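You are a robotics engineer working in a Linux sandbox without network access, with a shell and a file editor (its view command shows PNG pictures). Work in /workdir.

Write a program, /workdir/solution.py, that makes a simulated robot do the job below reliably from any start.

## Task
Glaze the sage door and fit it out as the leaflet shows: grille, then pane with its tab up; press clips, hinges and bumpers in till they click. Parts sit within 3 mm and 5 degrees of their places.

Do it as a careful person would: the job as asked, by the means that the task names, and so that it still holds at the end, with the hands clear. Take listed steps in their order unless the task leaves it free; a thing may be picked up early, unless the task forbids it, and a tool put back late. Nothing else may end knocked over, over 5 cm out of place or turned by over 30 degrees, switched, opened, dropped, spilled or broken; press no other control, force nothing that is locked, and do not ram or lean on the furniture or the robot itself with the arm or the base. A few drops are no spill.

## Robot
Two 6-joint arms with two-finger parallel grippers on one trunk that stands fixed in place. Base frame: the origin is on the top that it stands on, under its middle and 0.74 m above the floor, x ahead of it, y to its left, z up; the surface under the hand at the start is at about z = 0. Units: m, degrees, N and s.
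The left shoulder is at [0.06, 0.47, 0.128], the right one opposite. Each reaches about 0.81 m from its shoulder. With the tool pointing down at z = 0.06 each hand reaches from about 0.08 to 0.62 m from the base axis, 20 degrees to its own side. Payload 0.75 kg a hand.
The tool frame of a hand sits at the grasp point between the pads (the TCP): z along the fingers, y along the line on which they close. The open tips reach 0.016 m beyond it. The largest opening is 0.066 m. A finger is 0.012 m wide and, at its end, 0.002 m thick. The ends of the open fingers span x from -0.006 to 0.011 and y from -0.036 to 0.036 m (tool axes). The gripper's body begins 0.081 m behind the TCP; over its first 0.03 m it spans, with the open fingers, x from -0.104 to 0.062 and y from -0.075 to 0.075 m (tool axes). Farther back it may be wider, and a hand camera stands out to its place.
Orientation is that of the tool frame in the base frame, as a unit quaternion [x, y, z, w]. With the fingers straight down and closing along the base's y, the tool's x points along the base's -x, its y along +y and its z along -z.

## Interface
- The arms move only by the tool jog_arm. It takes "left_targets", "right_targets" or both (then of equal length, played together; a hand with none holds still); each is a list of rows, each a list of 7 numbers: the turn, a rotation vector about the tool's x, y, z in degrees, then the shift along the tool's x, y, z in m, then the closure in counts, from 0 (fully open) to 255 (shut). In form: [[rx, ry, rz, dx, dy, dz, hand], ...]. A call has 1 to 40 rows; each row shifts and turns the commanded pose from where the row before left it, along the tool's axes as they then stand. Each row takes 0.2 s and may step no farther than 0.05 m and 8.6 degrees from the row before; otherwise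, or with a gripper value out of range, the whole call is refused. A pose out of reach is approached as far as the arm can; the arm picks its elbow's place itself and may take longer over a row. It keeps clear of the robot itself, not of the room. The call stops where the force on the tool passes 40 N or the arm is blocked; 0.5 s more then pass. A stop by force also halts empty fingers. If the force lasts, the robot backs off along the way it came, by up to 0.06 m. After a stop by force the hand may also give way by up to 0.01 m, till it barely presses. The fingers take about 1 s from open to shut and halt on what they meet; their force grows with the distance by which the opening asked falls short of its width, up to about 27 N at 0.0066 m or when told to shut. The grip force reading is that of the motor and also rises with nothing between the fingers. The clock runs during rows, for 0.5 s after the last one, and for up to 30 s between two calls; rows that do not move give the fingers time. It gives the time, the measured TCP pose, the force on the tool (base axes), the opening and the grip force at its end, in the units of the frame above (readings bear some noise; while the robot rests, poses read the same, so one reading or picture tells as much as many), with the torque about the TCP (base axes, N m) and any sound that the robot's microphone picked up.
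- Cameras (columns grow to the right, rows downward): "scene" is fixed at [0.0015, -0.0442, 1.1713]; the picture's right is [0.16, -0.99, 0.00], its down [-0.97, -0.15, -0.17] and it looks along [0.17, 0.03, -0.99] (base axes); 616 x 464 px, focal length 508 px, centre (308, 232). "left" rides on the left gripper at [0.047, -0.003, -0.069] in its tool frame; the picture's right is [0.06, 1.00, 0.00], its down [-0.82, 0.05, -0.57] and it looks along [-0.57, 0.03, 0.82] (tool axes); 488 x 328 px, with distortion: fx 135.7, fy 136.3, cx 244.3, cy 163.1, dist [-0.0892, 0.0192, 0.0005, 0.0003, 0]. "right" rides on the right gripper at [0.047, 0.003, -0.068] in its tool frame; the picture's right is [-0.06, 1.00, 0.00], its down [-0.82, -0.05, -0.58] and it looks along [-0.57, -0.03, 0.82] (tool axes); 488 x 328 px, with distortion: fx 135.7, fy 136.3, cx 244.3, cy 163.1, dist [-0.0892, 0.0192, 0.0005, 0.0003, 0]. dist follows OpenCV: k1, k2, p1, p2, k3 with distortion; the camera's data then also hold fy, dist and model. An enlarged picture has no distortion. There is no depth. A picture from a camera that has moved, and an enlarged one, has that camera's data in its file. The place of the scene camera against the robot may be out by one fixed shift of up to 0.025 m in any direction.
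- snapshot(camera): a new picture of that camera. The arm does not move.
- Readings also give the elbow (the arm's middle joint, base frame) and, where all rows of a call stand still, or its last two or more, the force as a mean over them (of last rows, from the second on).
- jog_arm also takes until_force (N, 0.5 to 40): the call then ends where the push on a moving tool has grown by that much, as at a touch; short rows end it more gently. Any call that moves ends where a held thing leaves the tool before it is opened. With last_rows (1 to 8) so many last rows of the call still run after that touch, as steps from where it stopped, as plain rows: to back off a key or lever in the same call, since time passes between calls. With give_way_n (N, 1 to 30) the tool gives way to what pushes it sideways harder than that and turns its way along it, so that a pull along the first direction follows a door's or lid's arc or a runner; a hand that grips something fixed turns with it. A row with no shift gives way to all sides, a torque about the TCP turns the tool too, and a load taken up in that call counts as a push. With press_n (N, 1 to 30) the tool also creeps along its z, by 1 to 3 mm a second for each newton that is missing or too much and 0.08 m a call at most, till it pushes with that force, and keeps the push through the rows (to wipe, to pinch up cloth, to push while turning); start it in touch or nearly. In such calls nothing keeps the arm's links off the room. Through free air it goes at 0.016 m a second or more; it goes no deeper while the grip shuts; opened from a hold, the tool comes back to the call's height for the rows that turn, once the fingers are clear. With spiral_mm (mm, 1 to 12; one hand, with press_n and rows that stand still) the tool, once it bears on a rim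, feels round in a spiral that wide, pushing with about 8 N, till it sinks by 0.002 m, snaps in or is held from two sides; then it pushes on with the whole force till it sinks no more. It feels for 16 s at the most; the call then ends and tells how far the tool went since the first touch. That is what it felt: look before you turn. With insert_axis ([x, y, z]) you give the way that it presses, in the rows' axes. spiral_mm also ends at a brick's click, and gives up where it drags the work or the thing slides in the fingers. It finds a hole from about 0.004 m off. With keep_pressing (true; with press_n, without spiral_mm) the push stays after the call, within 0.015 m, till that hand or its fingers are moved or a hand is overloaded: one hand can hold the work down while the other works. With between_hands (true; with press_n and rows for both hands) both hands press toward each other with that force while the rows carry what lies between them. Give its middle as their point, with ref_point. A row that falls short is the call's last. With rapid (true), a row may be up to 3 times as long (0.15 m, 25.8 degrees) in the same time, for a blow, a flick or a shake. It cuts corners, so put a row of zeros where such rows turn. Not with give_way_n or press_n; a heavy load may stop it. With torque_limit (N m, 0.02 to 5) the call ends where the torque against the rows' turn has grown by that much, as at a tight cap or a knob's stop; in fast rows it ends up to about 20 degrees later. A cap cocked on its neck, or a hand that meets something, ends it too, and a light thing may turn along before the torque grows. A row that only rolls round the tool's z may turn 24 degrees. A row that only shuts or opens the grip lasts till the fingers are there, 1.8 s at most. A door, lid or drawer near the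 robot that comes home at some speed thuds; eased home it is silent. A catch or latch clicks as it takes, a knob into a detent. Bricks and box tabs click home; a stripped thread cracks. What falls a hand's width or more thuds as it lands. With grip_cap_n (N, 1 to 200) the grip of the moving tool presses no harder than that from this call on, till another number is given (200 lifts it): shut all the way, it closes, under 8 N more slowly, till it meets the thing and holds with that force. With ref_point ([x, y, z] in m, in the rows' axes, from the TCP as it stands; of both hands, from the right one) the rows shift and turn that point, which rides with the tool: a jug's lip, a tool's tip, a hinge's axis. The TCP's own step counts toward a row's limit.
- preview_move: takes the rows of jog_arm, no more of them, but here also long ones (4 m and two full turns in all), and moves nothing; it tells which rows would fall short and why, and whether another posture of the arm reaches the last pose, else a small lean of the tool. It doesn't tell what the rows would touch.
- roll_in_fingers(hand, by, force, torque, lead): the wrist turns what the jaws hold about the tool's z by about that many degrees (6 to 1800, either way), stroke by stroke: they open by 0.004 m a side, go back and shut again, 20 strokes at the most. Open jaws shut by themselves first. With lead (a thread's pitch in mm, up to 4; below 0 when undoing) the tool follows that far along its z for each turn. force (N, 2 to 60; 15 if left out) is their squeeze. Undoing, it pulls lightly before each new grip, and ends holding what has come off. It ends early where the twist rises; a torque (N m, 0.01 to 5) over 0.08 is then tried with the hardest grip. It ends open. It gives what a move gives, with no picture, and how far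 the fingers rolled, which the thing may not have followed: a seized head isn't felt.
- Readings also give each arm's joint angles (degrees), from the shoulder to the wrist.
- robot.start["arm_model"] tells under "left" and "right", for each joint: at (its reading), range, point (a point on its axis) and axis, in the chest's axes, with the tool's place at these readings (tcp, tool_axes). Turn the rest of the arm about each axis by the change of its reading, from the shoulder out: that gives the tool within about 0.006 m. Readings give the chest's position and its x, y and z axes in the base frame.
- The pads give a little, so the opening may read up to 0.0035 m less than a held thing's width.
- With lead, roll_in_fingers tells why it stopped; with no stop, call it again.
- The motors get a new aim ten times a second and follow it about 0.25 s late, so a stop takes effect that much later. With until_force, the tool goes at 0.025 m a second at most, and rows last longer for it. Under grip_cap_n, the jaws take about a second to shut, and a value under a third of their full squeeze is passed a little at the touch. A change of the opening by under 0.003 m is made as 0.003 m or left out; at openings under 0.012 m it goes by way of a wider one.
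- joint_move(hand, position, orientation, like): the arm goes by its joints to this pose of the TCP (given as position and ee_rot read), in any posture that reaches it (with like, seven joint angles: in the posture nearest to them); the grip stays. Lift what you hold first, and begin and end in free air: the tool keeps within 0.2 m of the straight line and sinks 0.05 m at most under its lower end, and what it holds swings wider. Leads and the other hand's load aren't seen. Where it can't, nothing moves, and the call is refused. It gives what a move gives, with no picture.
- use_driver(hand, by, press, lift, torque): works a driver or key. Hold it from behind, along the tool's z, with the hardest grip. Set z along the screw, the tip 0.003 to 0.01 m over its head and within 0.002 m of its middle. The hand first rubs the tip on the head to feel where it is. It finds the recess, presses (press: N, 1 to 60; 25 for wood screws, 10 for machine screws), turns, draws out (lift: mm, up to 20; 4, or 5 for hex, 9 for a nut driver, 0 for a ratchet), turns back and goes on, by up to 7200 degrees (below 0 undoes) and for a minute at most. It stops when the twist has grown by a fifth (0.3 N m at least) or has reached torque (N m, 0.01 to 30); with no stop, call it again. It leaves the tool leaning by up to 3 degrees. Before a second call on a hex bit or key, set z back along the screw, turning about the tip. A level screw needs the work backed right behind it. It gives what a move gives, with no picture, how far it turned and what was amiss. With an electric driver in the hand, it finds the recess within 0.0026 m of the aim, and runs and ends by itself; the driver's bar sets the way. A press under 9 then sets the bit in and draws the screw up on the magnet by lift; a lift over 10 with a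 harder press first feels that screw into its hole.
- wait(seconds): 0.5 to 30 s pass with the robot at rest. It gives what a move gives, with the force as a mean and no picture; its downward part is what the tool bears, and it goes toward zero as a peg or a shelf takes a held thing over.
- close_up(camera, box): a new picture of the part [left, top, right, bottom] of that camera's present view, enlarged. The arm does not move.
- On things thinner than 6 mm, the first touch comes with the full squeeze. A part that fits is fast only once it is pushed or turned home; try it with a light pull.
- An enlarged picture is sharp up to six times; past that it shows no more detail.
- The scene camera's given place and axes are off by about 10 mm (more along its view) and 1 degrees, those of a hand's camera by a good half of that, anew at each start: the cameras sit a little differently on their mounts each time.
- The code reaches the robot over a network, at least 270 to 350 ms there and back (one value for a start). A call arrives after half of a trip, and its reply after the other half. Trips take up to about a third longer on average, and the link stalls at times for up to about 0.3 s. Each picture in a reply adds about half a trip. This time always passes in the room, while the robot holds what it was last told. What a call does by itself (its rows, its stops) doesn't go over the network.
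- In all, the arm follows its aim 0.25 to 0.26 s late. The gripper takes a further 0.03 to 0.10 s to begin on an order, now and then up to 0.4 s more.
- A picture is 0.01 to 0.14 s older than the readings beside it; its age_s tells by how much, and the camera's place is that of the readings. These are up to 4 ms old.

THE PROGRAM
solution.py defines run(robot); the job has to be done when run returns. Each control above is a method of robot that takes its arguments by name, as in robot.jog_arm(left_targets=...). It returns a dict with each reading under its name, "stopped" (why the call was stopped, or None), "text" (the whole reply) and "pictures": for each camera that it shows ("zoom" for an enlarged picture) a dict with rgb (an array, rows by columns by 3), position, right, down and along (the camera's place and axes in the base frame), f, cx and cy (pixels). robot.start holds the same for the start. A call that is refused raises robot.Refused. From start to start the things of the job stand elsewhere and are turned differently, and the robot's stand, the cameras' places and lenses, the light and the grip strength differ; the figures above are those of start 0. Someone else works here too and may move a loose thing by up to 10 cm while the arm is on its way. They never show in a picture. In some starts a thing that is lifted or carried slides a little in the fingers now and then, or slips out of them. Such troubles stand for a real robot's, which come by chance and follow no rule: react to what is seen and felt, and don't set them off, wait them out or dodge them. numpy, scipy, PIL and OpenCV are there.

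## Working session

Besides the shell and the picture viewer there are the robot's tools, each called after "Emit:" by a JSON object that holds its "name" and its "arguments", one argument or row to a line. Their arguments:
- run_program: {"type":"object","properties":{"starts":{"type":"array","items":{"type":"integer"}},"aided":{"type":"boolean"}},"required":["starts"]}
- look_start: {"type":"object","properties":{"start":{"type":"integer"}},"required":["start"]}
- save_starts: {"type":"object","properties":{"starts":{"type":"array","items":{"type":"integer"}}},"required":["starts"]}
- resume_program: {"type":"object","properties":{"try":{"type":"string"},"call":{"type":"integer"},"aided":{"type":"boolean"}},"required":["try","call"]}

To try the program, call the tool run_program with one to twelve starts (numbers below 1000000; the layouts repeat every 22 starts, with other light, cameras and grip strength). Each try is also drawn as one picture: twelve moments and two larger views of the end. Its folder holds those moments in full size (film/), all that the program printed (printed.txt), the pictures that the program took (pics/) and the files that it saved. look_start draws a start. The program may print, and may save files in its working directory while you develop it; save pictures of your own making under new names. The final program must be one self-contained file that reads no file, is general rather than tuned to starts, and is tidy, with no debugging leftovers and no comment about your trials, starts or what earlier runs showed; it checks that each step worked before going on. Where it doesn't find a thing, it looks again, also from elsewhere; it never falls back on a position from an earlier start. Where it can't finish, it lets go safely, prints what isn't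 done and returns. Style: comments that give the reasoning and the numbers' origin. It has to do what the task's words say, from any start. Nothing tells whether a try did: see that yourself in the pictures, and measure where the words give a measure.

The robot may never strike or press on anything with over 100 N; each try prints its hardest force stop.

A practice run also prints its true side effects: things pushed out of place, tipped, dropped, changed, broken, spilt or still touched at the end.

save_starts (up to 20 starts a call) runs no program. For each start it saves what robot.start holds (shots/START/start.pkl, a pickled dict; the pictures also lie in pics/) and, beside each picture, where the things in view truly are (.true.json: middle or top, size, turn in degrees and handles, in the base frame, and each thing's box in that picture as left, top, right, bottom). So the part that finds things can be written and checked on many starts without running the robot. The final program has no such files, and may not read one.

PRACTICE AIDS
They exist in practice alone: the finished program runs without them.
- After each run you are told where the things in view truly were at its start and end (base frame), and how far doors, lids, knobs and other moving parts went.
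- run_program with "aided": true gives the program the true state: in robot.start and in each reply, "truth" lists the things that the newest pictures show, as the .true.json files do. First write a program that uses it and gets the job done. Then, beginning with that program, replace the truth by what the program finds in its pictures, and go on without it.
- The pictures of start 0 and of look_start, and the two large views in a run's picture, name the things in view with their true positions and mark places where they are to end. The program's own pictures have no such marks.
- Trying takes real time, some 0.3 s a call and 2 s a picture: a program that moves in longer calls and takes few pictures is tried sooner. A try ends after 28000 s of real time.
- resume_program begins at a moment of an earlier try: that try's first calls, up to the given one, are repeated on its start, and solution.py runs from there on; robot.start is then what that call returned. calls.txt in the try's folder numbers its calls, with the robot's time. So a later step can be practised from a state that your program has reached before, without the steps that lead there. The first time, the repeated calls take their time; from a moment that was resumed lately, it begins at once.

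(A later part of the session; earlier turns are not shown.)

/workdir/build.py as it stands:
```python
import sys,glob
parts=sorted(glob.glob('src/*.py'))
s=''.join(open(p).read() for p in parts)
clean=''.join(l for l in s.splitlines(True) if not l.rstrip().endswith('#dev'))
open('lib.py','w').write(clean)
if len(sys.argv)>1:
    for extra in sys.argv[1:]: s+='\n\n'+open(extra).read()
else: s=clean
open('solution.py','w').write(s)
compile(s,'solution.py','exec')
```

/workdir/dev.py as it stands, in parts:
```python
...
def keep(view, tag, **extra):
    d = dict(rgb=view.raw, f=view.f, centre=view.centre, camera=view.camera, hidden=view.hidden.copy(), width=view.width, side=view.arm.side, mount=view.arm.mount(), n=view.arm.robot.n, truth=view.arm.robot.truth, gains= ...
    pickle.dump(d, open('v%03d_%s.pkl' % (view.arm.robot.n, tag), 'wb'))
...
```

```bash
cd /workdir && grep -v "#dev$" src/d_room.py; grep -v "#dev$" src/e_arm.py
```

```text
# ---------------------------------------------------------------- keeping clear

TIP = np.array([0.0035, 0.0, 0.0158])   # the middle of the fingertips in the tool frame
# The hand's shape, measured in pictures of one hand by the other's camera.
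# Cuts through a finger: z, then the range of x, then the range of y from the gripping face.
FINGER_CUTS = np.array([(0.0158, -0.0015, 0.0085, 0.0, 0.002), (-0.0242, -0.0156, 0.0163, 0.004, 0.020),
                        (-0.0550, -0.0270, 0.0300, 0.006, 0.029), (-0.0810, -0.0200, 0.0220, 0.008, 0.030)])
# Lines across the body: x, z and half their length along y. Rail, camera, and the block opposite.
BODY = np.array([(x, y, z) for x, z, half in
                 ((-36, -81, 75), (30, -81, 75), (-36, -105, 75), (30, -105, 75), (54, -72, 8), (62, -86, 8),
                  (-60, -100, 23), (-90, -87, 23), (-103, -93, 23), (-111, -118, 23), (-72, -138, 23))
                 for y in np.linspace(-half, half, 2 + half // 12)]) / 1000


@functools.lru_cache
def finger_shape(width):
    """Points on the outside of both fingers, in the tool frame, closest together near the tips."""
    behind = TIP[2] - np.r_[0:30:2.5, 30:60:5, 60, 75, 90] / 1000
    cuts = np.array([np.interp(-behind, -FINGER_CUTS[:, 0], column) for column in FINGER_CUTS.T]).T
    return np.array([(x, side * (width / 2 + y), z) for z, x0, x1, *ys in cuts
                     for x in (x0, (x0 + x1) / 2, x1) for y in ys for side in (-1, 1)])


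def placed(T, boxes):
    """From three ranges along the axes of pose T, each box's inverse pose and half sizes."""
    return [(inv(T @ shift(np.mean(ranges, 1))), np.ptp(ranges, axis=1) / 2) for ranges in boxes]


class Room:
    """What stands about, as boxes under names."""

    def __init__(self):
        self.boxes, self.left = {}, 0.0
        self.fence_walls(0.62)
        self.put("table", np.eye(4), [((-2, 2), (-2, 2), (-1, 0))])
        self.put("pole", np.eye(4), [((-0.07, 0.03), (-0.035, 0.035), (0, 1)),
                                     ((-0.05, 0.05), (-0.05, 0.05), (0, 0.03))])
        # Each arm stands on an eight-sided plate and block, with a tail behind. Four crossed bars make an octagon.
        steps = [((-a, a), (-0.414 * a, 0.414 * a), (0, top)) for a, top in ((0.102, 0.022), (0.072, 0.09))]
        feet = [shift(0.06, y, 0) for y in (-0.47, 0.47)]
        self.boxes["arms' feet"] = (
            [bar for T in feet for degrees in range(0, 180, 45) for bar in placed(T @ turn(Z, degrees), steps)]
            + [tail for T in feet for tail in placed(T, [((-0.2, -0.03), (-0.085, 0.085), (0, 0.09))])])

    def put(self, name, T, boxes):
        self.boxes[name] = placed(T, boxes)

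    def fence_walls(self, left):
        """Walls stand beyond the table's far and left edges. The left one may turn out to be farther off."""
        self.left = max(self.left, left)
        self.put("walls", np.eye(4), [((0.74, 2), (-2, 2), (0, 2)), ((-2, 2), (self.left, 2), (0, 2))])

    def gap(self, points, skip=(), only=None):
        """The least distance from the points to any box; below 0 inside one."""
        points = np.atleast_2d(points)
        middle = (points.min(0) + points.max(0)) / 2
        names = self.boxes if only is None else only
        boxes = [box for name in names if name not in skip for box in self.boxes.get(name, [])]
        if not boxes:
            return np.inf
        into, half = (np.array(column) for column in zip(*boxes))
        near = np.linalg.norm(np.maximum(abs(into[:, :3, :3] @ middle + into[:, :3, 3]) - half, 0), axis=1)
        near = near < near.min() + norm(np.ptp(points, axis=0)) + 1e-6
        out = abs(points @ into[near, :3, :3].transpose(0, 2, 1) + into[near, None, :3, 3]) - half[near, None]
        return float((np.sqrt((np.maximum(out, 0) ** 2).sum(2)) + np.minimum(out.max(2), 0)).min())


# ---------------------------------------------------------------- the arms

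JOINTS = [0, 1, 3, 4, 5, 6]             # the third of the seven reported joints is a dummy
FRICTION = np.radians([0.12, 0.54, 0.45, 0.17, 0.20, 0.17])     # how far each joint trails its command
STIFFNESS = np.array([50, 300, 260, 12, 42, 12])                 # N m a radian, from pushes on the door
# The robot keeps clear of its own body: preview_move refuses a waist outside these angles
# (above 0 is toward the other arm) and an elbow folded further than this.
WAIST, ELBOW = np.radians([-64, 76.5]), np.radians(149)
OPEN = 0.066
FELL_SHORT = "it fell short"
OVER_LOOSE = 0.06                       # nothing that lies about is higher than the pane's tab, 51 mm
# The cameras' stated mounts, averaged over many pictures.
MOUNTS = {"left": pose(rot(np.radians([-28.10, -26.49, 83.61])), (0.04703, -0.00283, -0.06853)),
          "right": pose(rot(np.radians([-26.88, -28.57, 90.19])), (0.04703, 0.00283, -0.06853))}
# One finger's outline as its camera sees it, with y counted from the gripping face.
FINGER = np.array([(0.0163, 0.0197, -0.0242), (0.0085, 0.0015, 0.0158), (0.0085, 0, 0.0158),
                   (-0.0015, 0, 0.0158), (-0.0156, 0.0040, -0.0242)])
# What makes an arm's readings wrong, with standard deviations: six joint zeros, four joints'
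# sag per N m, the shift and the lean of its foot, and the shift and the turn of its camera.
ERRORS = np.r_[np.radians([1, 1, 1, 2.5, 2.5, 2.5]), np.radians([0.1, 0.15, 0.4, 0.4]),
               0.006, 0.006, 0.002, np.radians([0.4, 0.4]), spread(7, 0.6)]


def hand_pose(tip, yaw, tilt=0.0):
    """The tool with its fingertips at tip. At yaw 0 the camera is on the robot's side of the
    fingers; a tilt above 0 lowers the camera and points the fingers away from it."""
    return shift(tip) @ turn(Z, yaw) @ pose(DOWN) @ turn(Y, -tilt) @ shift(-TIP)


def finger_outline(width, side):
    return (FINGER + [0, width / 2, 0]) * [1, side, 1]


class Arm:
    """One arm: its kinematics, the model of its errors, its moves and its camera.

    "Read" poses are those that the robot reports and obeys; all others are true poses."""

    def __init__(self, robot, side, room):
        self.robot, self.side, self.room = robot, side, room
        model, chest = robot.start["arm_model"][side], np.array(robot.start["chest position"])
        self.zero = np.radians(model["at"])[JOINTS]
        self.limits = np.radians(model["range"])[JOINTS]
        self.limits[0], self.limits[2, 1] = WAIST, ELBOW
        self.axes = np.array([unit(model["axis"][k]) for k in JOINTS])
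        self.points = np.array(model["point"])[JOINTS] + chest
        self.home = pose(rot(rotvec(np.array(model["tool_axes"]).T)), model["tcp"] + chest)
        self.shoulder = self.points[1]
        self.errors = np.zeros(len(ERRORS))
        self.pairs = []                 # the tool's pose as a picture implies it, with its place as read
        self.bias = np.zeros(6)         # by how much these differ, in base axes and in tool axes
        self.balances = [np.ones(3)]    # white balances found on the door
        self.closure = 0
        self.heard = ""
        self.load = np.zeros((0, 3))    # points on what the hand holds, in the tool frame
        self.note(robot.start)
        self.command = self.read        # the pose that the motors have been told, as far as known
        self.doubt = 1.0                # its variance, as a share of one move's scatter

    # Kinematics.

    def chain(self, q):
        """The tool's pose, and each joint's axis and place, at joint angles q."""
        R, p, axes, points = np.eye(3), np.zeros(3), [], []
        for axis, point, angle in zip(self.axes, self.points, q - self.zero):
            axes.append(R @ axis)
            points.append(R @ point + p)
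            R = R @ rot(axis * angle)
            p = points[-1] - R @ point
        return pose(R, p) @ self.home, np.array(axes), np.array(points)

    def joints_for(self, T):
        """Joint angles for a read pose, elbow up and wrist bent down; None if it is too far."""
        a, G = self.axes, T @ inv(self.home)
        upper, fore = self.points[2] - self.shoulder, self.points[4] - self.points[2]
        wrist = apply(G, self.points[4]) - self.shoulder
        cosine = (wrist @ wrist - upper @ upper - fore @ fore) / (2 * norm(upper) * norm(fore))
        if cosine > 0.999:
            return None
        waist = angle_about(a[0], upper + fore, wrist)
        elbow = np.arccos(max(cosine, -1)) - angle_about(a[2], upper, fore)
        lift = angle_about(a[1], upper + rot(a[2] * elbow) @ fore, rot(-a[0] * waist) @ wrist)
        rest = (rot(a[0] * waist) @ rot(a[1] * lift) @ rot(a[2] * elbow)).T @ G[:3, :3]
        pitch = np.arccos(np.clip(a[3] @ rest @ a[5], -1, 1)) - angle_about(a[4], a[3], a[5])
        roll = angle_about(a[3], rot(a[4] * pitch) @ a[5], rest @ a[5])
        spin = angle_about(a[5], a[4], (rot(a[3] * roll) @ rot(a[4] * pitch)).T @ rest @ a[4])
        return wrapped(self.zero + [waist, lift, elbow, roll, pitch, spin])

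    def margin(self, q):
        """Degrees left to the nearest joint limit, or to a nearly stretched elbow or straight wrist."""
        if q is None:
            return -99.0
        left = np.degrees(np.minimum(q - self.limits[:, 0], self.limits[:, 1] - q))
        return float(min(left.min(), np.degrees(q[2]) - 14, np.degrees(q[4]) - 12))

    # From readings to the truth and back.

    def deviation(self, q):
        """The motion from the read to the true tool at q, and what each error adds to it, as
        a shift of the origin and a turn."""
        tool, axes, points = self.chain(q)
        # Rough masses (kg) of upper arm, forearm and hand, for the torque that bends each joint.
        loads = [(1, (points[1] + points[2]) / 2, 0.8), (3, (points[2] + points[4]) / 2, 0.75),
                 (4, (points[4] + tool[:3, 3]) / 2, 0.75)]
        torque = np.array([sum(-9.8 * mass * axes[k] @ cross(centre - points[k], Z)
                               for last, centre, mass in loads if last >= k) for k in range(1, 5)])
        e = self.errors
        foot = shift(self.shoulder + e[10:13]) @ pose(rot([e[13], e[14], 0])) @ shift(-self.shoulder)
        bent, axes, points = self.chain(q + e[:6] + np.r_[0, e[6:10] * torque, 0])
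        joints = np.c_[np.cross(points, axes), axes].T
        leans = np.array([np.r_[cross(self.shoulder, axis), axis] for axis in (X, Y)]).T
        return foot @ bent @ inv(tool), np.c_[joints, joints[:, 1:5] * torque, np.eye(6)[:, :3], leans]

    def mount(self):
        stated = MOUNTS[self.side]
        return pose(rot(self.errors[18:]) @ stated[:3, :3], stated[:3, 3] + self.errors[15:18])

    @property
    def pose(self):
        return self.deviation(self.q)[0] @ self.read

    def aim(self, T):
        """The joint readings at which the tool is truly at T; None if it is too far."""
        q = self.joints_for(T)
        for _ in range(2):
            if q is not None:
                q = self.joints_for(inv(self.deviation(q)[0]) @ T)
        return q

    # Moves.

    def note(self, reply):
        def reading(name):
            return np.array(reply[f"{self.side}_{name}"], float)
        self.read = pose(quaternion_matrix(reading("ee_rot")), reading("position"))
        self.q = np.radians(reading("joint angles"))[JOINTS]
        self.width, self.fresh = float(reading("width")), True
        self.force = reading("mean force" if f"{self.side}_mean force" in reply else "ft_force")

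    def here(self):
        """The joint angles worked out from the read pose, which is finer than their own readings."""
        q = self.joints_for(self.read)
        return self.q if q is None or abs(q - self.q).max() > 0.05 else q

    def jog(self, poses, **options):
        """Commands these read poses, one a row as far as its limits allow. Returns why it stopped, or None."""
        way = [self.command]
        for T in poses:
            x = step_between(way[-1], T)
            count = int(max(norm(x[:3]) / 0.049, np.degrees(norm(x[3:])) / 8.5)) + 1
            way += [stepped(way[-1], x * (k + 1) / count) for k in range(count)]
        rows = [[*np.degrees(x[3:]).round(5).tolist(), *x[:3].round(7).tolist(), self.closure]
                for x in map(step_between, way, way[1:])]
        for first in range(0, len(rows), 40):
            reply = self.robot.jog_arm(**{f"{self.side}_targets": rows[first:first + 40]}, **options)
            self.note(reply)
            self.heard += reply.get("heard", "")
            self.command, stopped = way[min(first + 40, len(rows))], reply["stopped"]
            if "out of reach" in reply["text"] and norm(self.command[:3, 3] - self.read[:3, 3]) > 0.015:
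                stopped = FELL_SHORT
            if stopped:                 # a stop puts the command back on the tool
                self.command, self.doubt = self.read, 9.0
                if "left the tool" in stopped:
                    self.load = self.load[:0]
                return stopped.split(";")[0].split(": ")[-1]
        return None

    def unbend(self, position):
        """Goes by the joints to this place, fingers down. From a nearly straight arm, rows may
        bend the elbow the wrong way."""
        self.note(self.robot.joint_move(hand=self.side, position=list(position), orientation=[0, 1, 0, 0]))
        self.command, self.doubt = self.read, 9.0

    def follow(self, path, touching=False, **options):
        """Goes through the joint angles in path.

        Each joint is led by its friction while it moves, and then relaxed so that it doesn't
        creep on. Unless the tool may be touching something, what it misses by corrects the
        estimate of the command."""
        if any(q is None for q in path):
            raise OutOfReach(f"the {self.side} arm is too short for that")
        steps = np.diff([self.here()] + path, axis=0)
        led = [self.chain(q + FRICTION * np.clip(step / (0.1 * FRICTION), -1, 1))[0] for q, step in zip(path, steps)]
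        goal = self.chain(path[-1])[0]
        stopped = self.jog(led + [led[-1], goal], **options)
        if not stopped and not touching:
            self.doubt += max(0, norm(step_between(goal, self.read) / spread(2.5, 1)) ** 2 - 4)
            gain = self.doubt / (self.doubt + 1)
            self.command, self.doubt = blend(goal, self.read, gain), gain + 0.08
        return stopped

    def line_to(self, T, step=0.02, degrees=5.0, start=None):
        """Joint angles along the straight way to T."""
        first, start = (self.here(), self.pose) if start is None else (self.aim(start), start)
        x = step_between(start, T)
        count = int(max(norm(x[:3]) / step, np.degrees(norm(x[3:])) / degrees)) + 1
        path = [self.aim(blend(start, T, (k + 1) / count)) for k in range(count)]
        least = min(-2, max(-20, self.margin(first) - 1))       # an arm at a limit may always move off it
        if min(map(self.margin, path)) < least or abs(np.diff([first] + path, axis=0)).max() > 1:
            raise OutOfReach(f"the {self.side} arm can't reach along that line")
        return path

    def move(self, T, step=0.02, degrees=5.0, **options):
        return self.follow(self.line_to(T, step, degrees), **options)

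    def swing_path(self, start, goal, step=0.03):
        """Joint angles along the straight way in joint space, starting and ending gently."""
        share = np.linspace(0, 1, 25)
        tools = [self.chain(start + (goal - start) * s)[0] for s in share]
        steps = [step_between(a, b) for a, b in zip(tools, tools[1:])]
        rows = np.r_[0, np.cumsum([max(norm(x[:3]) / step, np.degrees(norm(x[3:])) / 7) + 1e-6 for x in steps])]
        speeds = np.ones(int(rows[-1]) + 2)
        speeds[[0, -1]] = 0.5
        marks = np.cumsum(speeds) / speeds.sum() * rows[-1]
        return [start + (goal - start) * s for s in np.interp(marks, rows, share)]

    def shape(self):
        return np.vstack([finger_shape(self.width)[::5], BODY, self.load])

    def clear_at(self, q):
        """Whether hand and load pass over everything loose, and with the forearm well by all else."""
        tool, _, points = self.chain(q)
        hand = apply(self.deviation(q)[0] @ tool, self.shape())
        forearm = np.vstack([np.linspace(points[2], points[4], 6), points[5]])
        return hand[:, 2].min() > OVER_LOOSE and self.room.gap(hand) > 0.015 and self.room.gap(forearm) > 0.045

    def raised(self, T, height):
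        """T lifted till hand and load are this high, and drawn in where the arm is too short for that."""
        rise = height - apply(T, self.shape())[:, 2].min()
        if rise <= 0:
            return T
        inward = unit((self.shoulder - T[:3, 3]) * [1, 1, 0])
        for back in np.arange(0, 0.2, 0.01):
            above = shift(rise * Z + back * inward) @ T
            if self.margin(self.aim(above)) > -1:
                return above
        raise OutOfReach(f"the {self.side} arm can't rise there")

    def backed(self, T, distance):
        """T drawn back along the fingers, by less where the arm is too short or too folded for that."""
        for share in (1, 0.8, 0.6, 0.4):
            back = T @ shift(0, 0, -distance * share)
            if self.margin(self.aim(back)) > 0:
                break
        return back

    def travel(self, T, step=0.03):
        """Goes to T through free air: up, round by the joints and down, no higher than need be."""
        start = self.pose
        if self.aim(T) is None:
            raise OutOfReach(f"the {self.side} arm is too short for that")
        hub = self.aim(hand_pose(self.shoulder * [1, 1, 0] + unit([1, -self.shoulder[1], 0]) * 0.3 + 0.2 * Z, 0))
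        for height, via in ((0.075, []), (0.11, []), (0.15, []), (0.2, []), (0.15, [hub])):
            lifted, over = self.raised(start, height), self.raised(T, height)
            rise = [] if lifted is start else self.line_to(lifted, 0.02)
            corners = [rise[-1] if rise else self.here(), *via, self.aim(over)]
            swing = [q for a, b in zip(corners, corners[1:]) for q in self.swing_path(a, b, step)]
            if all(self.clear_at(q) for q in swing[:-1]):
                break
        else:
            raise OutOfReach(f"no free way for the {self.side} arm")
        self.doubt += 0.3               # how far the arm sags depends on its posture
        stopped = self.follow(rise + swing + ([] if over is T else self.line_to(T, 0.015, start=over)))
        if stopped:
            problem = OutOfReach if stopped == FELL_SHORT else Trouble
            raise problem(f"the {self.side} arm stopped on its way ({stopped})")

    def lower(self, T, step=0.002):
        """Goes down to T, where it may meet something; returns how far above T it ends.

        Friction can leave the tool some millimetres high, so the command goes on by up to 3 mm
        at a time, till the tool is there, no longer follows or bears on something. In free air
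        the force reads up to 3.5 N."""
        more, last = 0.0, np.inf
        for _ in range(5):
            stopped = self.move(up(-more) @ T, step, touching=True)
            high = apply(self.pose, TIP)[2] - apply(T, TIP)[2]
            if stopped or high < 0.001 or high > last - 0.0008 or self.force[2] > 4.5:
                break
            more, last = more + np.clip(high, 0.002, 0.003), high
        return high

    def grip(self, width, now=True, **options):
        """Sets the opening, at once or with the next move."""
        self.closure = int(np.clip(round(255 * (1 - width / OPEN)), 0, 255))
        if now:
            self.jog([self.command], **options)

    def push(self, forces, heard):
        """Pushes straight down with the fingertips, with one force after another till this sound
        is heard, and lets off again.

        A command straight below the tips would push sideways too, as the arm is far softer that
        way. So each joint is wound up by just the torque that it has to give."""
        q = self.here()
        tool, axes, points = self.chain(q)
        per_newton = -np.cross(axes, apply(tool, TIP) - points)[:, 2] / STIFFNESS
        wound, short = 0.0, -4.0

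        def wind(to):
            return [self.chain(q + newtons * per_newton)[0] for newtons in np.linspace(wound, to, 6)[1:]]
        for force in forces:
            way = wind(force + short)
            if self.jog(way + [way[-1]] * 3):
                return heard in self.heard
            wound = force + short
            short = float(np.clip(wound - self.force[2], -8, 6))
            if heard in self.heard:
                break
        self.jog(wind(0))
        return heard in self.heard

    def feel_round(self):
        """Lets the robot feel for an opening in a spiral, and takes its push off afterwards: a
        stop on force puts the command back on the tool."""
        self.jog([self.command] * 3, press_n=8, spiral_mm=4, insert_axis=(-self.pose[2, :3]).tolist())
        self.jog([up(-0.002 * k) @ self.command for k in (1, 2, 3, 4)], until_force=1.5)

    # The camera.

    def look(self, at=None, half=0.05, box=(94, 0, 394, 200)):
        """A picture that spans half to either side of the point at, or else this box of pixels."""
        if at is not None:
            q = apply(inv(self.pose @ self.mount()), at)
            flat = q[:2] / max(q[2], 0.01)
            r2 = min(flat @ flat, 3.0)
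            # The lens as stated: 135.7 px, barrel distortion, 488 x 328 px; 6 times is the sharp limit.
            centre = flat * (1 - 0.0892 * r2 + 0.0192 * r2 * r2) * 135.7 + (244.3, 163.1)
            size = np.clip(135.7 * half / max(q[2], 0.01), 27.5, 150) * np.array([488 / 328, 1])
            centre = np.clip(centre, size, (488, 328) - size)
            box = [*(centre - size), *(centre + size)]
        picture = self.robot.close_up(camera=self.side, box=[round(b) for b in box])["pictures"]["zoom"]
        axes = np.array([picture["right"], picture["down"], picture["along"]]).T
        implied = pose(rot(rotvec(axes)), picture["position"]) @ inv(MOUNTS[self.side])
        if self.fresh:
            self.learn_bias(implied)
        self.read, self.fresh = self.unbiased(implied), False     # the arm may have crept since its reading
        view = View(picture, self.pose @ self.mount(), np.median(self.balances, axis=0))
        view.arm, view.q, view.implied, view.width = self, self.q, implied, self.width
        self.hide_fingers(view)
        return view

    def learn_bias(self, implied):
        """Pictures and readings differ by a fixed 2 mm or so, and by 0.3 mm of creep."""
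        self.pairs.append((implied, self.read[:3, 3]))
        effects = np.vstack([np.c_[np.eye(3), T[:3, :3]] for T, _ in self.pairs])
        gaps = np.concatenate([T[:3, 3] - place for T, place in self.pairs])
        weights = np.ones(len(gaps))
        for _ in range(3):
            self.bias = np.linalg.solve(effects.T * weights @ effects + 0.02 * np.eye(6), effects.T * weights @ gaps)
            weights = 1 / (1 + ((gaps - effects @ self.bias) / 0.0005) ** 2)

    def unbiased(self, implied):
        return shift(-self.bias[:3]) @ implied @ shift(-self.bias[3:])

    def hide_fingers(self, view):
        """Masks each finger from its tip to the picture's corner."""
        view.hidden[:] = 0
        tool = view.camera @ inv(self.mount())
        for side in (-1, 1):
            uv = view.pixels(finger_outline(view.width, side), tool)
            ends = [uv[k] + 9 * (uv[k] - uv[near]) for k, near in ((4, 3), (0, 1))]
            corner = np.vstack([uv, ends[0], ends[0] + ends[1] - uv[2], ends[1]]).round().astype(np.int32)
            cv2.fillPoly(view.hidden, [corner], 1)
            cv2.polylines(view.hidden, [corner], True, 1, 7)
```

```bash
cd /workdir && grep -v "#dev$" src/f_calibration.py; grep -v "#dev$" src/g_cell.py; grep -v "#dev$" src/ca_shapes.py
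```

```text
# ---------------------------------------------------------------- calibration

def darkness(view):
    return -60 * np.log(view.rgb.max(2) + 15)


def fit_fingers(view):
    """The tool's pose in a view, from the outline of the two black fingertips."""
    edges = []
    for side in (-1, 1):
        corners = finger_outline(view.width, side)[::side]
        edges += [line(a, b, 0.0008 if norm(a - b) < 0.02 else 0.002) for a, b in zip(corners, corners[1:])]
    edges = np.vstack(edges)
    edges = edges[edges[:, 2] > -0.004]
    tool = view.camera @ inv(view.arm.mount())
    view.hidden[:] = 0
    # The camera may sit 16 mm off across its view and twice that along it, five times the usual.
    # So first try a grid of shifts for the best contrast across the outline.
    along = view.pixels(edges[:, :3] + 1e-4 * edges[:, 3:], tool) - view.pixels(edges[:, :3], tool)
    inward = 7 * along[:, ::-1] * [1, -1] / np.linalg.norm(along, axis=1, keepdims=True)
    shifts = np.mgrid[-8:9, -8:9, -16:17].reshape(3, -1).T * 0.002 @ view.arm.mount()[:3, :3].T
    uv = view.pixels(edges[:, :3] + shifts[:, None], tool)
    dark, shown = darkness(view), view.shows(uv)
    contrast = np.clip(view.sample(dark, uv + inward) - view.sample(dark, uv - inward), -40, 40) * shown
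    fingers = edges[:, 1] < 0, edges[:, 1] > 0
    scores = np.minimum(*(contrast[:, its].sum(1) / (shown[:, its].sum(1) + 5) for its in fingers))
    starts = [tool]
    for _ in range(12):                 # the best few, each at least 4 mm from the ones before
        best = shifts[scores.argmax()]
        scores[np.linalg.norm(shifts - best, axis=1) < 0.0039] = -np.inf
        starts.append(tool @ shift(best))
    fits = [fit_edges([view], lambda eye: edges, start, spread(15, 1), (10, 6, 4, 2, 1.5), darkness, 3, tool)
            for start in starts]
    return max(fits, key=lambda fit: fit.count)


class Calibration:
    """Finds both arms' errors and the door's place by least squares over all sightings of the
    door and of the fingers. Near the door that leaves about 0.3 mm and 0.1 degrees."""

    def __init__(self, arms, door):
        self.arms, self.door = arms, door
        self.sightings = []

    def add(self, view, fit, fingers=False):
        # The model is not exact, which limits how much one sighting may count.
        floor = spread(0.05, 0.1) if fingers else spread(0.3, 0.08)
        covariance = np.linalg.inv(fit.information + np.diag(1 / spread(100, 30) ** 2)) * 4 + np.diag(floor ** 2)
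        self.sightings.append((view.arm, view.q, view.implied, inv(view.camera) @ fit.T,
                               np.linalg.inv(covariance), fingers))
        for _ in range(3):
            self.improve()

    def improve(self):
        size = len(ERRORS)
        errors = np.concatenate([arm.errors for arm in self.arms])
        information = np.diag(np.r_[np.tile(1 / ERRORS ** 2, 2), 1, 1, 1])
        pull = np.r_[-errors / np.tile(ERRORS, 2) ** 2, 0, 0, 0]
        for arm, q, implied, seen, weight, fingers in self.sightings:
            deviation, effects = arm.deviation(q)
            tool = deviation @ arm.unbiased(implied)
            camera = tool @ arm.mount()
            thing = camera @ seen
            mount = np.zeros((6, 6))
            mount[:3, :3] = mount[3:, 3:] = tool[:3, :3]
            mount[:3, 3:] = np.cross(camera[:3, 3], tool[:3, :3].T).T
            effects = np.c_[effects * (not fingers), mount]
            effects[:3] += np.cross(effects[3:].T, thing[:3, 3]).T
            J = np.zeros((6, 2 * size + 3))
            first = self.arms.index(arm) * size
            J[:, first:first + size] = effects
            if not fingers:
                J[:, -3:] = -np.eye(6)[:, [0, 1, 5]]
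            J = np.kron(np.eye(2), thing[:3, :3].T) @ J
            miss = step_between(thing, tool if fingers else self.door)
            weight = weight / (1 + miss @ weight @ miss / 25)       # a wrong sighting counts little
            information += J.T @ weight @ J
            pull += J.T @ weight @ miss
        change = np.linalg.solve(information, pull)
        for k, arm in enumerate(self.arms):
            arm.errors = arm.errors + change[k * size:(k + 1) * size]
        self.door = shift(change[-3], change[-2], 0) @ self.door @ pose(rot(Z * change[-1]))


# ---------------------------------------------------------------- setting up

# Openings of the fingers, each with the box of pixels that then holds both tips.
FINGER_LOOKS = [(0.034, (199, 110, 289, 170)), (0.012, (203, 112, 285, 167)), (OPEN, (174, 100, 314, 194))]
# Looks at the door that show up each joint's error: the spot looked at (x, and y toward the
# arm's own side), the fingertips' distance from it, yaw toward the other arm, and tilt.
DOOR_LOOKS = [(0.00, 0.06, 0.15, 20, 0), (-0.02, 0.08, 0.12, 50, 0), (0.02, 0.10, 0.10, 95, 0),
              (-0.06, 0.11, 0.09, -20, 0), (-0.04, 0.08, 0.09, -75, 0), (-0.03, 0.00, 0.09, 65, 30),
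              (0.04, 0.11, 0.09, 40, -20), (-0.07, 0.12, 0.08, 5, 35), (0.06, 0.10, 0.08, 150, 0)]


def viewpoint(at, distance, yaw, tilt=0.0):
    """The tool pose that shows a spot just clear of the fingertips."""
    return hand_pose(at, yaw, tilt) @ shift(-0.02, 0, -distance)


class Cell:
    """The two arms, calibrated against the door, and the room round them."""

    def __init__(self, robot):
        self.room = Room()
        self.arms = self.left, self.right = [Arm(robot, side, self.room) for side in ("left", "right")]
        self.calibration = Calibration(self.arms, np.eye(4))
        self.leaflet = None             # the middle of its foot, with x running up its face

    @property
    def door(self):
        return self.calibration.door

    def persist(self, what, step, *arguments, until=None):
        """Repeats a step till it runs without trouble, or till the given test says that it is done."""
        for _ in range(24):
            try:
                if not (until and until()):
                    step(*arguments)
                if not until or until():
                    return
            except Trouble as trouble:
                print(f"Trying again, as {trouble}.")
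        raise DeadEnd(f"{what} fails again and again")

    def park(self, arm, ahead=0.34):
        arm.travel(hand_pose((ahead, arm.shoulder[1], 0.22), 0))

    def parked(self, arm):
        return abs(arm.pose[1, 3] - arm.shoulder[1]) < 0.04 and arm.pose[2, 3] > 0.2

    def use(self, arm):
        """Clears the other arm out of this one's way."""
        for other in self.arms:
            if other is not arm and not self.parked(other):
                self.park(other)
        return arm

    def look_from(self, arm, at, distance, yaw, tilt=0.0):
        """Goes where the camera sees this spot, as near to this yaw and tilt as the arm safely can.
        A look from afar is meant for the spot's surroundings, so the spot itself may be covered.
        Returns whether there is such a place."""
        changes = [(a, b) for a in range(-180, 180, 20) for b in range(-40, 41, 10)]
        for a, b in sorted(changes, key=lambda change: abs(change[0]) / 5 + abs(change[1])):
            T = viewpoint(at, distance, yaw + a, tilt + b)
            q = arm.aim(T)
            sight = at + np.outer(np.arange(0.014, 0.07, 0.004), unit((T @ arm.mount())[:3, 3] - at))
            in_sight = distance > 0.2 or self.room.gap(sight, only=["door", "jig"]) > 0.003
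            if arm.margin(q) > 3 and arm.clear_at(q) and in_sight:
                with contextlib.suppress(OutOfReach):
                    self.use(arm).travel(T)
                    return True
        return False

    def measure_fingers(self, arm):
        """Finds how the camera sits to the fingers, from pictures of them at three openings."""
        seen = 0
        for ahead in (0.34, 0.27, 0.41):
            self.park(arm, ahead)
            for width, pixels in FINGER_LOOKS:
                arm.grip(width)
                view = arm.look(box=pixels)
                fit = fit_fingers(view)
                if fit.share > 0.7:
                    self.calibration.add(view, fit, fingers=True)
                    seen += 1
            if seen > 1:
                return
        raise DeadEnd(f"the {arm.side} camera doesn't show its fingers")

    def find_door(self):
        """Searches the table between the arms for the green frame, from up to four sides."""
        for arm, (y, yaw) in zip(self.arms * 2, ((0.08, -30), (-0.08, 30), (0.2, -70), (-0.2, 70))):
            if self.look_from(arm, np.array([0.3, y, DOOR_TOP]), 0.2, yaw):
                view, middle = arm.look(box=(64, 0, 424, 242)), shift(0.32, 0, DOOR_TOP)
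                T, score = search_frame(view, sage(view), door_pattern, middle, (0.12, 0.25), range(-24, 25, 4))
                if score > 0.35:
                    self.calibration.door = T
                    self.fence_door()
                    # The leaflet stands at least 16 mm behind the jig, somewhere along it.
                    return self.fence_leaflet(T @ shift(JIG_HALF[0] + 0.016, -0.04, -DOOR_TOP), 0.31)
        raise DeadEnd("the door is not to be seen")

    def fence_door(self):
        a, b = JIG_HALF
        self.room.put("jig", self.door, STOPS + [((-a, a), (-b, b), (-DOOR_TOP, JIG_TOP - DOOR_TOP))])
        self.room.put("door", self.door, FRAME)

    def fence_leaflet(self, foot, half):
        """Its face is 0.32 m high and leans back by 33 degrees."""
        self.room.put("leaflet", foot @ turn(Y, 33), [((0, 0.1), (-half, half), (0, 0.32))])

    def find_leaflet(self):
        """Frees the room on either side of the leaflet, where parts may lie."""
        guess = self.door @ shift(JIG_HALF[0] + 0.055, -0.035, -DOOR_TOP)
        if not self.look_from(self.right, guess[:3, 3] + 0.03 * X, 0.3, 0, 25):
            return
        view = self.right.look(box=(54, 0, 434, 255))
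        grey = 100 * greyness(view)
        foot, score = search_frame(view, grey, leaflet_pattern, guess, (0.048, 0.128), range(-10, 11, 2))
        if score > 0.5:
            self.leaflet = foot @ turn(Y, 33 - 90)
            self.fence_leaflet(foot @ shift(-0.008, 0, 0), 0.225)

    def sight_door(self, view, rough=False):
        """Improves the calibration by this view, if it shows the door well."""
        fit = fit_door(view, self.door, rough)
        good = fit.share > (0.8 if rough else 0.6) and fit.count > 60
        if good:
            view.arm.balances.append(white_balance(view, fit.T))
            self.calibration.add(view, fit)
            self.fence_door()
        return good

    def calibrate(self, arm):
        own = np.sign(arm.shoulder[1])
        seen = 0
        for x, y, distance, yaw, tilt in DOOR_LOOKS * 2:
            spot = apply(self.door, (x, y * own, 0))
            if seen < len(DOOR_LOOKS) and self.look_from(arm, spot, distance, -yaw * own, tilt):
                seen += self.sight_door(arm.look(), rough=True)
        if seen < 6:
            raise DeadEnd(f"the {arm.side} camera doesn't make out the door")

    def set_up(self):
        for arm in self.arms:
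            if np.degrees(arm.q[2]) < 20:
                arm.unbend((0.34, float(arm.shoulder[1]), 0.23))
            self.persist("measuring the fingers", self.measure_fingers, arm)
        self.persist("finding the door", self.find_door)
        for arm in self.arms:
            self.persist("calibrating", self.calibrate, arm)
        self.persist("finding the leaflet", self.find_leaflet)


# ---------------------------------------------------------------- the parts' shapes

def box(x, y, z, rounding=0.0):
    """A box from its ranges in mm: centre, half sizes, False, and its edges.

    An edge point has 10 numbers: its place on the core inside the rounding, its direction,
    the way out of the solid, and the rounding."""
    ranges = np.array([x, y, z]) / 1000
    centre, half, r = ranges.mean(1), np.ptp(ranges, axis=1) / 2, rounding / 1000
    edges = []
    for along, a, b in ((X, Y, Z), (Y, Z, X), (Z, X, Y)):
        for out in (a + b, a - b, b - a, -a - b):
            ends = [centre + (out + way * along) * (half - r) for way in (-1, 1)]
            if norm(ends[0] - ends[1]) > 0.003:
                points = line(*ends, max(0.002, half.max() / 30))
                edges.append(np.c_[points, np.tile([*unit(out), r], (len(points), 1))])
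    return centre, half, False, np.vstack(edges)


def rod(radius, z, rounding=(0.0, 0.0), at=(0, 0)):
    """An upright cylinder, likewise, with the rounding of its lower and upper rim."""
    centre, half = np.r_[at, np.mean(z)] / 1000, np.array([radius, radius, np.ptp(z) / 2]) / 1000
    edges = []
    for way, r in zip((-1, 1), np.array(rounding) / 1000):
        points = ring(centre + way * (half[2] - r) * Z, half[0] - r, int(12 + 2.5 * radius))
        edges.append(np.c_[points, (np.cross(points[:, 3:], Z) + way * Z) / np.sqrt(2), np.full(len(points), r)])
    return centre, half, True, np.vstack(edges)


class Shape:
    """A part made of boxes and rods, with marks (edge points) on its faces."""

    def __init__(self, *solids, marks=np.zeros((0, 6))):
        self.solids, self.marks = solids, marks
        self.corners = [e[:, :3] + e[:, 6:9] * e[:, 9:] for *_, e in solids]
        self.points = np.vstack(self.corners)

    def edges(self, eye):
        """The edges and outlines that show from eye, a point in the part's frame."""
        found, owners = [self.marks], [np.full(len(self.marks), -1)]
        for k, (centre, half, is_rod, e) in enumerate(self.solids):
            # A rounded edge shows where the line of sight grazes it.
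            graze = np.cross(e[:, 3:6], eye - e[:, :3])
            graze /= np.linalg.norm(graze, axis=1, keepdims=True) + 1e-12
            lean = (graze * e[:, 6:9]).sum(1, keepdims=True)
            out = np.where(abs(lean) > 0.707, graze * np.sign(lean), e[:, 6:9])
            own = [np.c_[e[:, :3] + e[:, 9:] * out, e[:, 3:6]]]
            if is_rod and half[2] > 0.002 and degrees_between(eye - centre, Z) % 170 > 12:
                across, along = unit(cross(Z, eye - centre)) * half[0], 0.8 * half[2] * Z
                own += [line(p - along, p + along, 0.001) for p in (centre - across, centre + across)]
            found.append(np.vstack(own))
            owners.append(np.full(len(found[-1]), k))
        found, owners = np.vstack(found), np.concatenate(owners)
        ray = eye - found[:, :3] + 1e-9
        hidden = np.zeros(len(found), bool)
        for k, (centre, half, is_rod, e) in enumerate(self.solids):
            own = ((owners == k) | (owners < 0))[:, None]
            p, h = found[:, :3] - centre, np.maximum(half + np.where(own, -0.45 * e[:, 9].max() - 5e-5, 5e-5), 0)
            ends = np.array([-h - p, h - p]) / ray
            near, far = ends.min(0).max(1), ends.max(0).min(1)
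            if is_rod:
                a, b = (ray[:, :2] ** 2).sum(1), (p[:, :2] * ray[:, :2]).sum(1)
                root = np.sqrt(np.maximum(b * b - a * ((p[:, :2] ** 2).sum(1) - h[:, 0] ** 2), 0))
                near, far = np.maximum(near, (-b - root) / a), np.minimum(far, (root - b) / a)
            hidden |= far > np.maximum(near, 0)
        return found[~hidden]

    def mask(self, view, T, grow=0):
        return np.max([view.outline(corners, T, grow) for corners in self.corners], axis=0)


# All measured in close-ups from several sides, in mm. The origin of a fitting lies in the face
# that meets the door, with its stem or cup along -z; that of grille and pane in their upper face.
GRILLE = Shape(*[box((-117, 117), (y - w, y + w), (-8, 0)) for y, w in ((-67.5, 4.5), (0, 7), (67.5, 4.5))],
               *[box((x - w, x + w), (-72, 72), (-8, 0))
                 for x, w in ((-112.5, 4.5), (-37.7, 7), (37.7, 7), (112.5, 4.5))])
TAB = Shape(box((-18, 18), (-24, 24), (0, 0.2)), box((-18, 18), (-0.8, 0.8), (0, 26)))
PANE = Shape(box((-117, 117), (-72, 72), (-4, 0)), *TAB.solids)
CLIP = Shape(rod(12, (0, 9), (0, 1.1)), rod(2.6, (-8.5, 0), (0.5, 0)))
BUMPER = Shape(rod(6.5, (0, 8.9), (0, 1.5)), rod(2.2, (-7, 0), (0.8, 0)))
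HINGE = Shape(box((-4.5, 64.5), (-8.1, 8.1), (8, 23.6), 1.3), rod(17.5, (-10.7, 0.5)),
              box((-6.5, 6), (-6, 6), (-5, 12.8), 1.2),
              *[box((-18.5, -0.5), (y - 9, y + 9), (0, 1.2), 0.3) for y in (-24, 24)],
              *[rod(3.9, (-10, 0), (1, 0), (-9.5, y)) for y in (-24, 24)],
              marks=np.vstack([ring((x, 0, 0.0241), 0.0039, 14) for x in (0.024, 0.050)]
                              + [ring((-0.0095, y, 0.0018), 0.0036, 12) for y in (-0.024, 0.024)]
                              + [ring((0, 0, 0.0005), 0.0157, 40)]))
# The door's frame as four bars, each with a lip under the rebate: ranges of x, y and z.
FRAME = [(x, y, z) for (a, b), z in ((REBATE_HALF, (-REBATE_DEEP, 0)), (WINDOW_HALF, (-DOOR_THICK, -REBATE_DEEP)))
         for c, d in [DOOR_HALF]
         for x, y in (((a, c), (-d, d)), ((-c, -a), (-d, d)), ((-c, c), (b, d)), ((-c, c), (-d, -b)))]
SLAB = (np.multiply(DOOR_HALF[0], (-1, 1)), np.multiply(DOOR_HALF[1], (-1, 1)), (-DOOR_THICK, 0))
# The jig's four blocks, which stop the door at the middle of its sides.
STOPS = [(x, y, (JIG_TOP - DOOR_TOP, -0.008)) for (a, b), along in [(DOOR_HALF, (-0.05, 0.05))] for x, y in
         (((a, a + 0.018), along), ((-a - 0.018, -a), along), (along, (b, b + 0.018)), (along, (-b - 0.018, -b)))]


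def hide(view, T, boxes):
    """Masks the boxes of a thing at pose T."""
    for x, y, z in boxes:
        points = np.stack(np.meshgrid(np.linspace(*x, 12), np.linspace(*y, 12), z), -1).reshape(-1, 3)
        view.hidden |= view.outline(points, T, 2)
```

```bash
cd /workdir && python3 build.py && cp solution.py tmp/clean_v4.py && cp -r src tmp/src_v4 && grep -c "#dev\|say(\|keep(" solution.py; md5sum solution.py
```

```text
0
b7cd5919b0b8bbc75281a7504c5b15d5  solution.py
```

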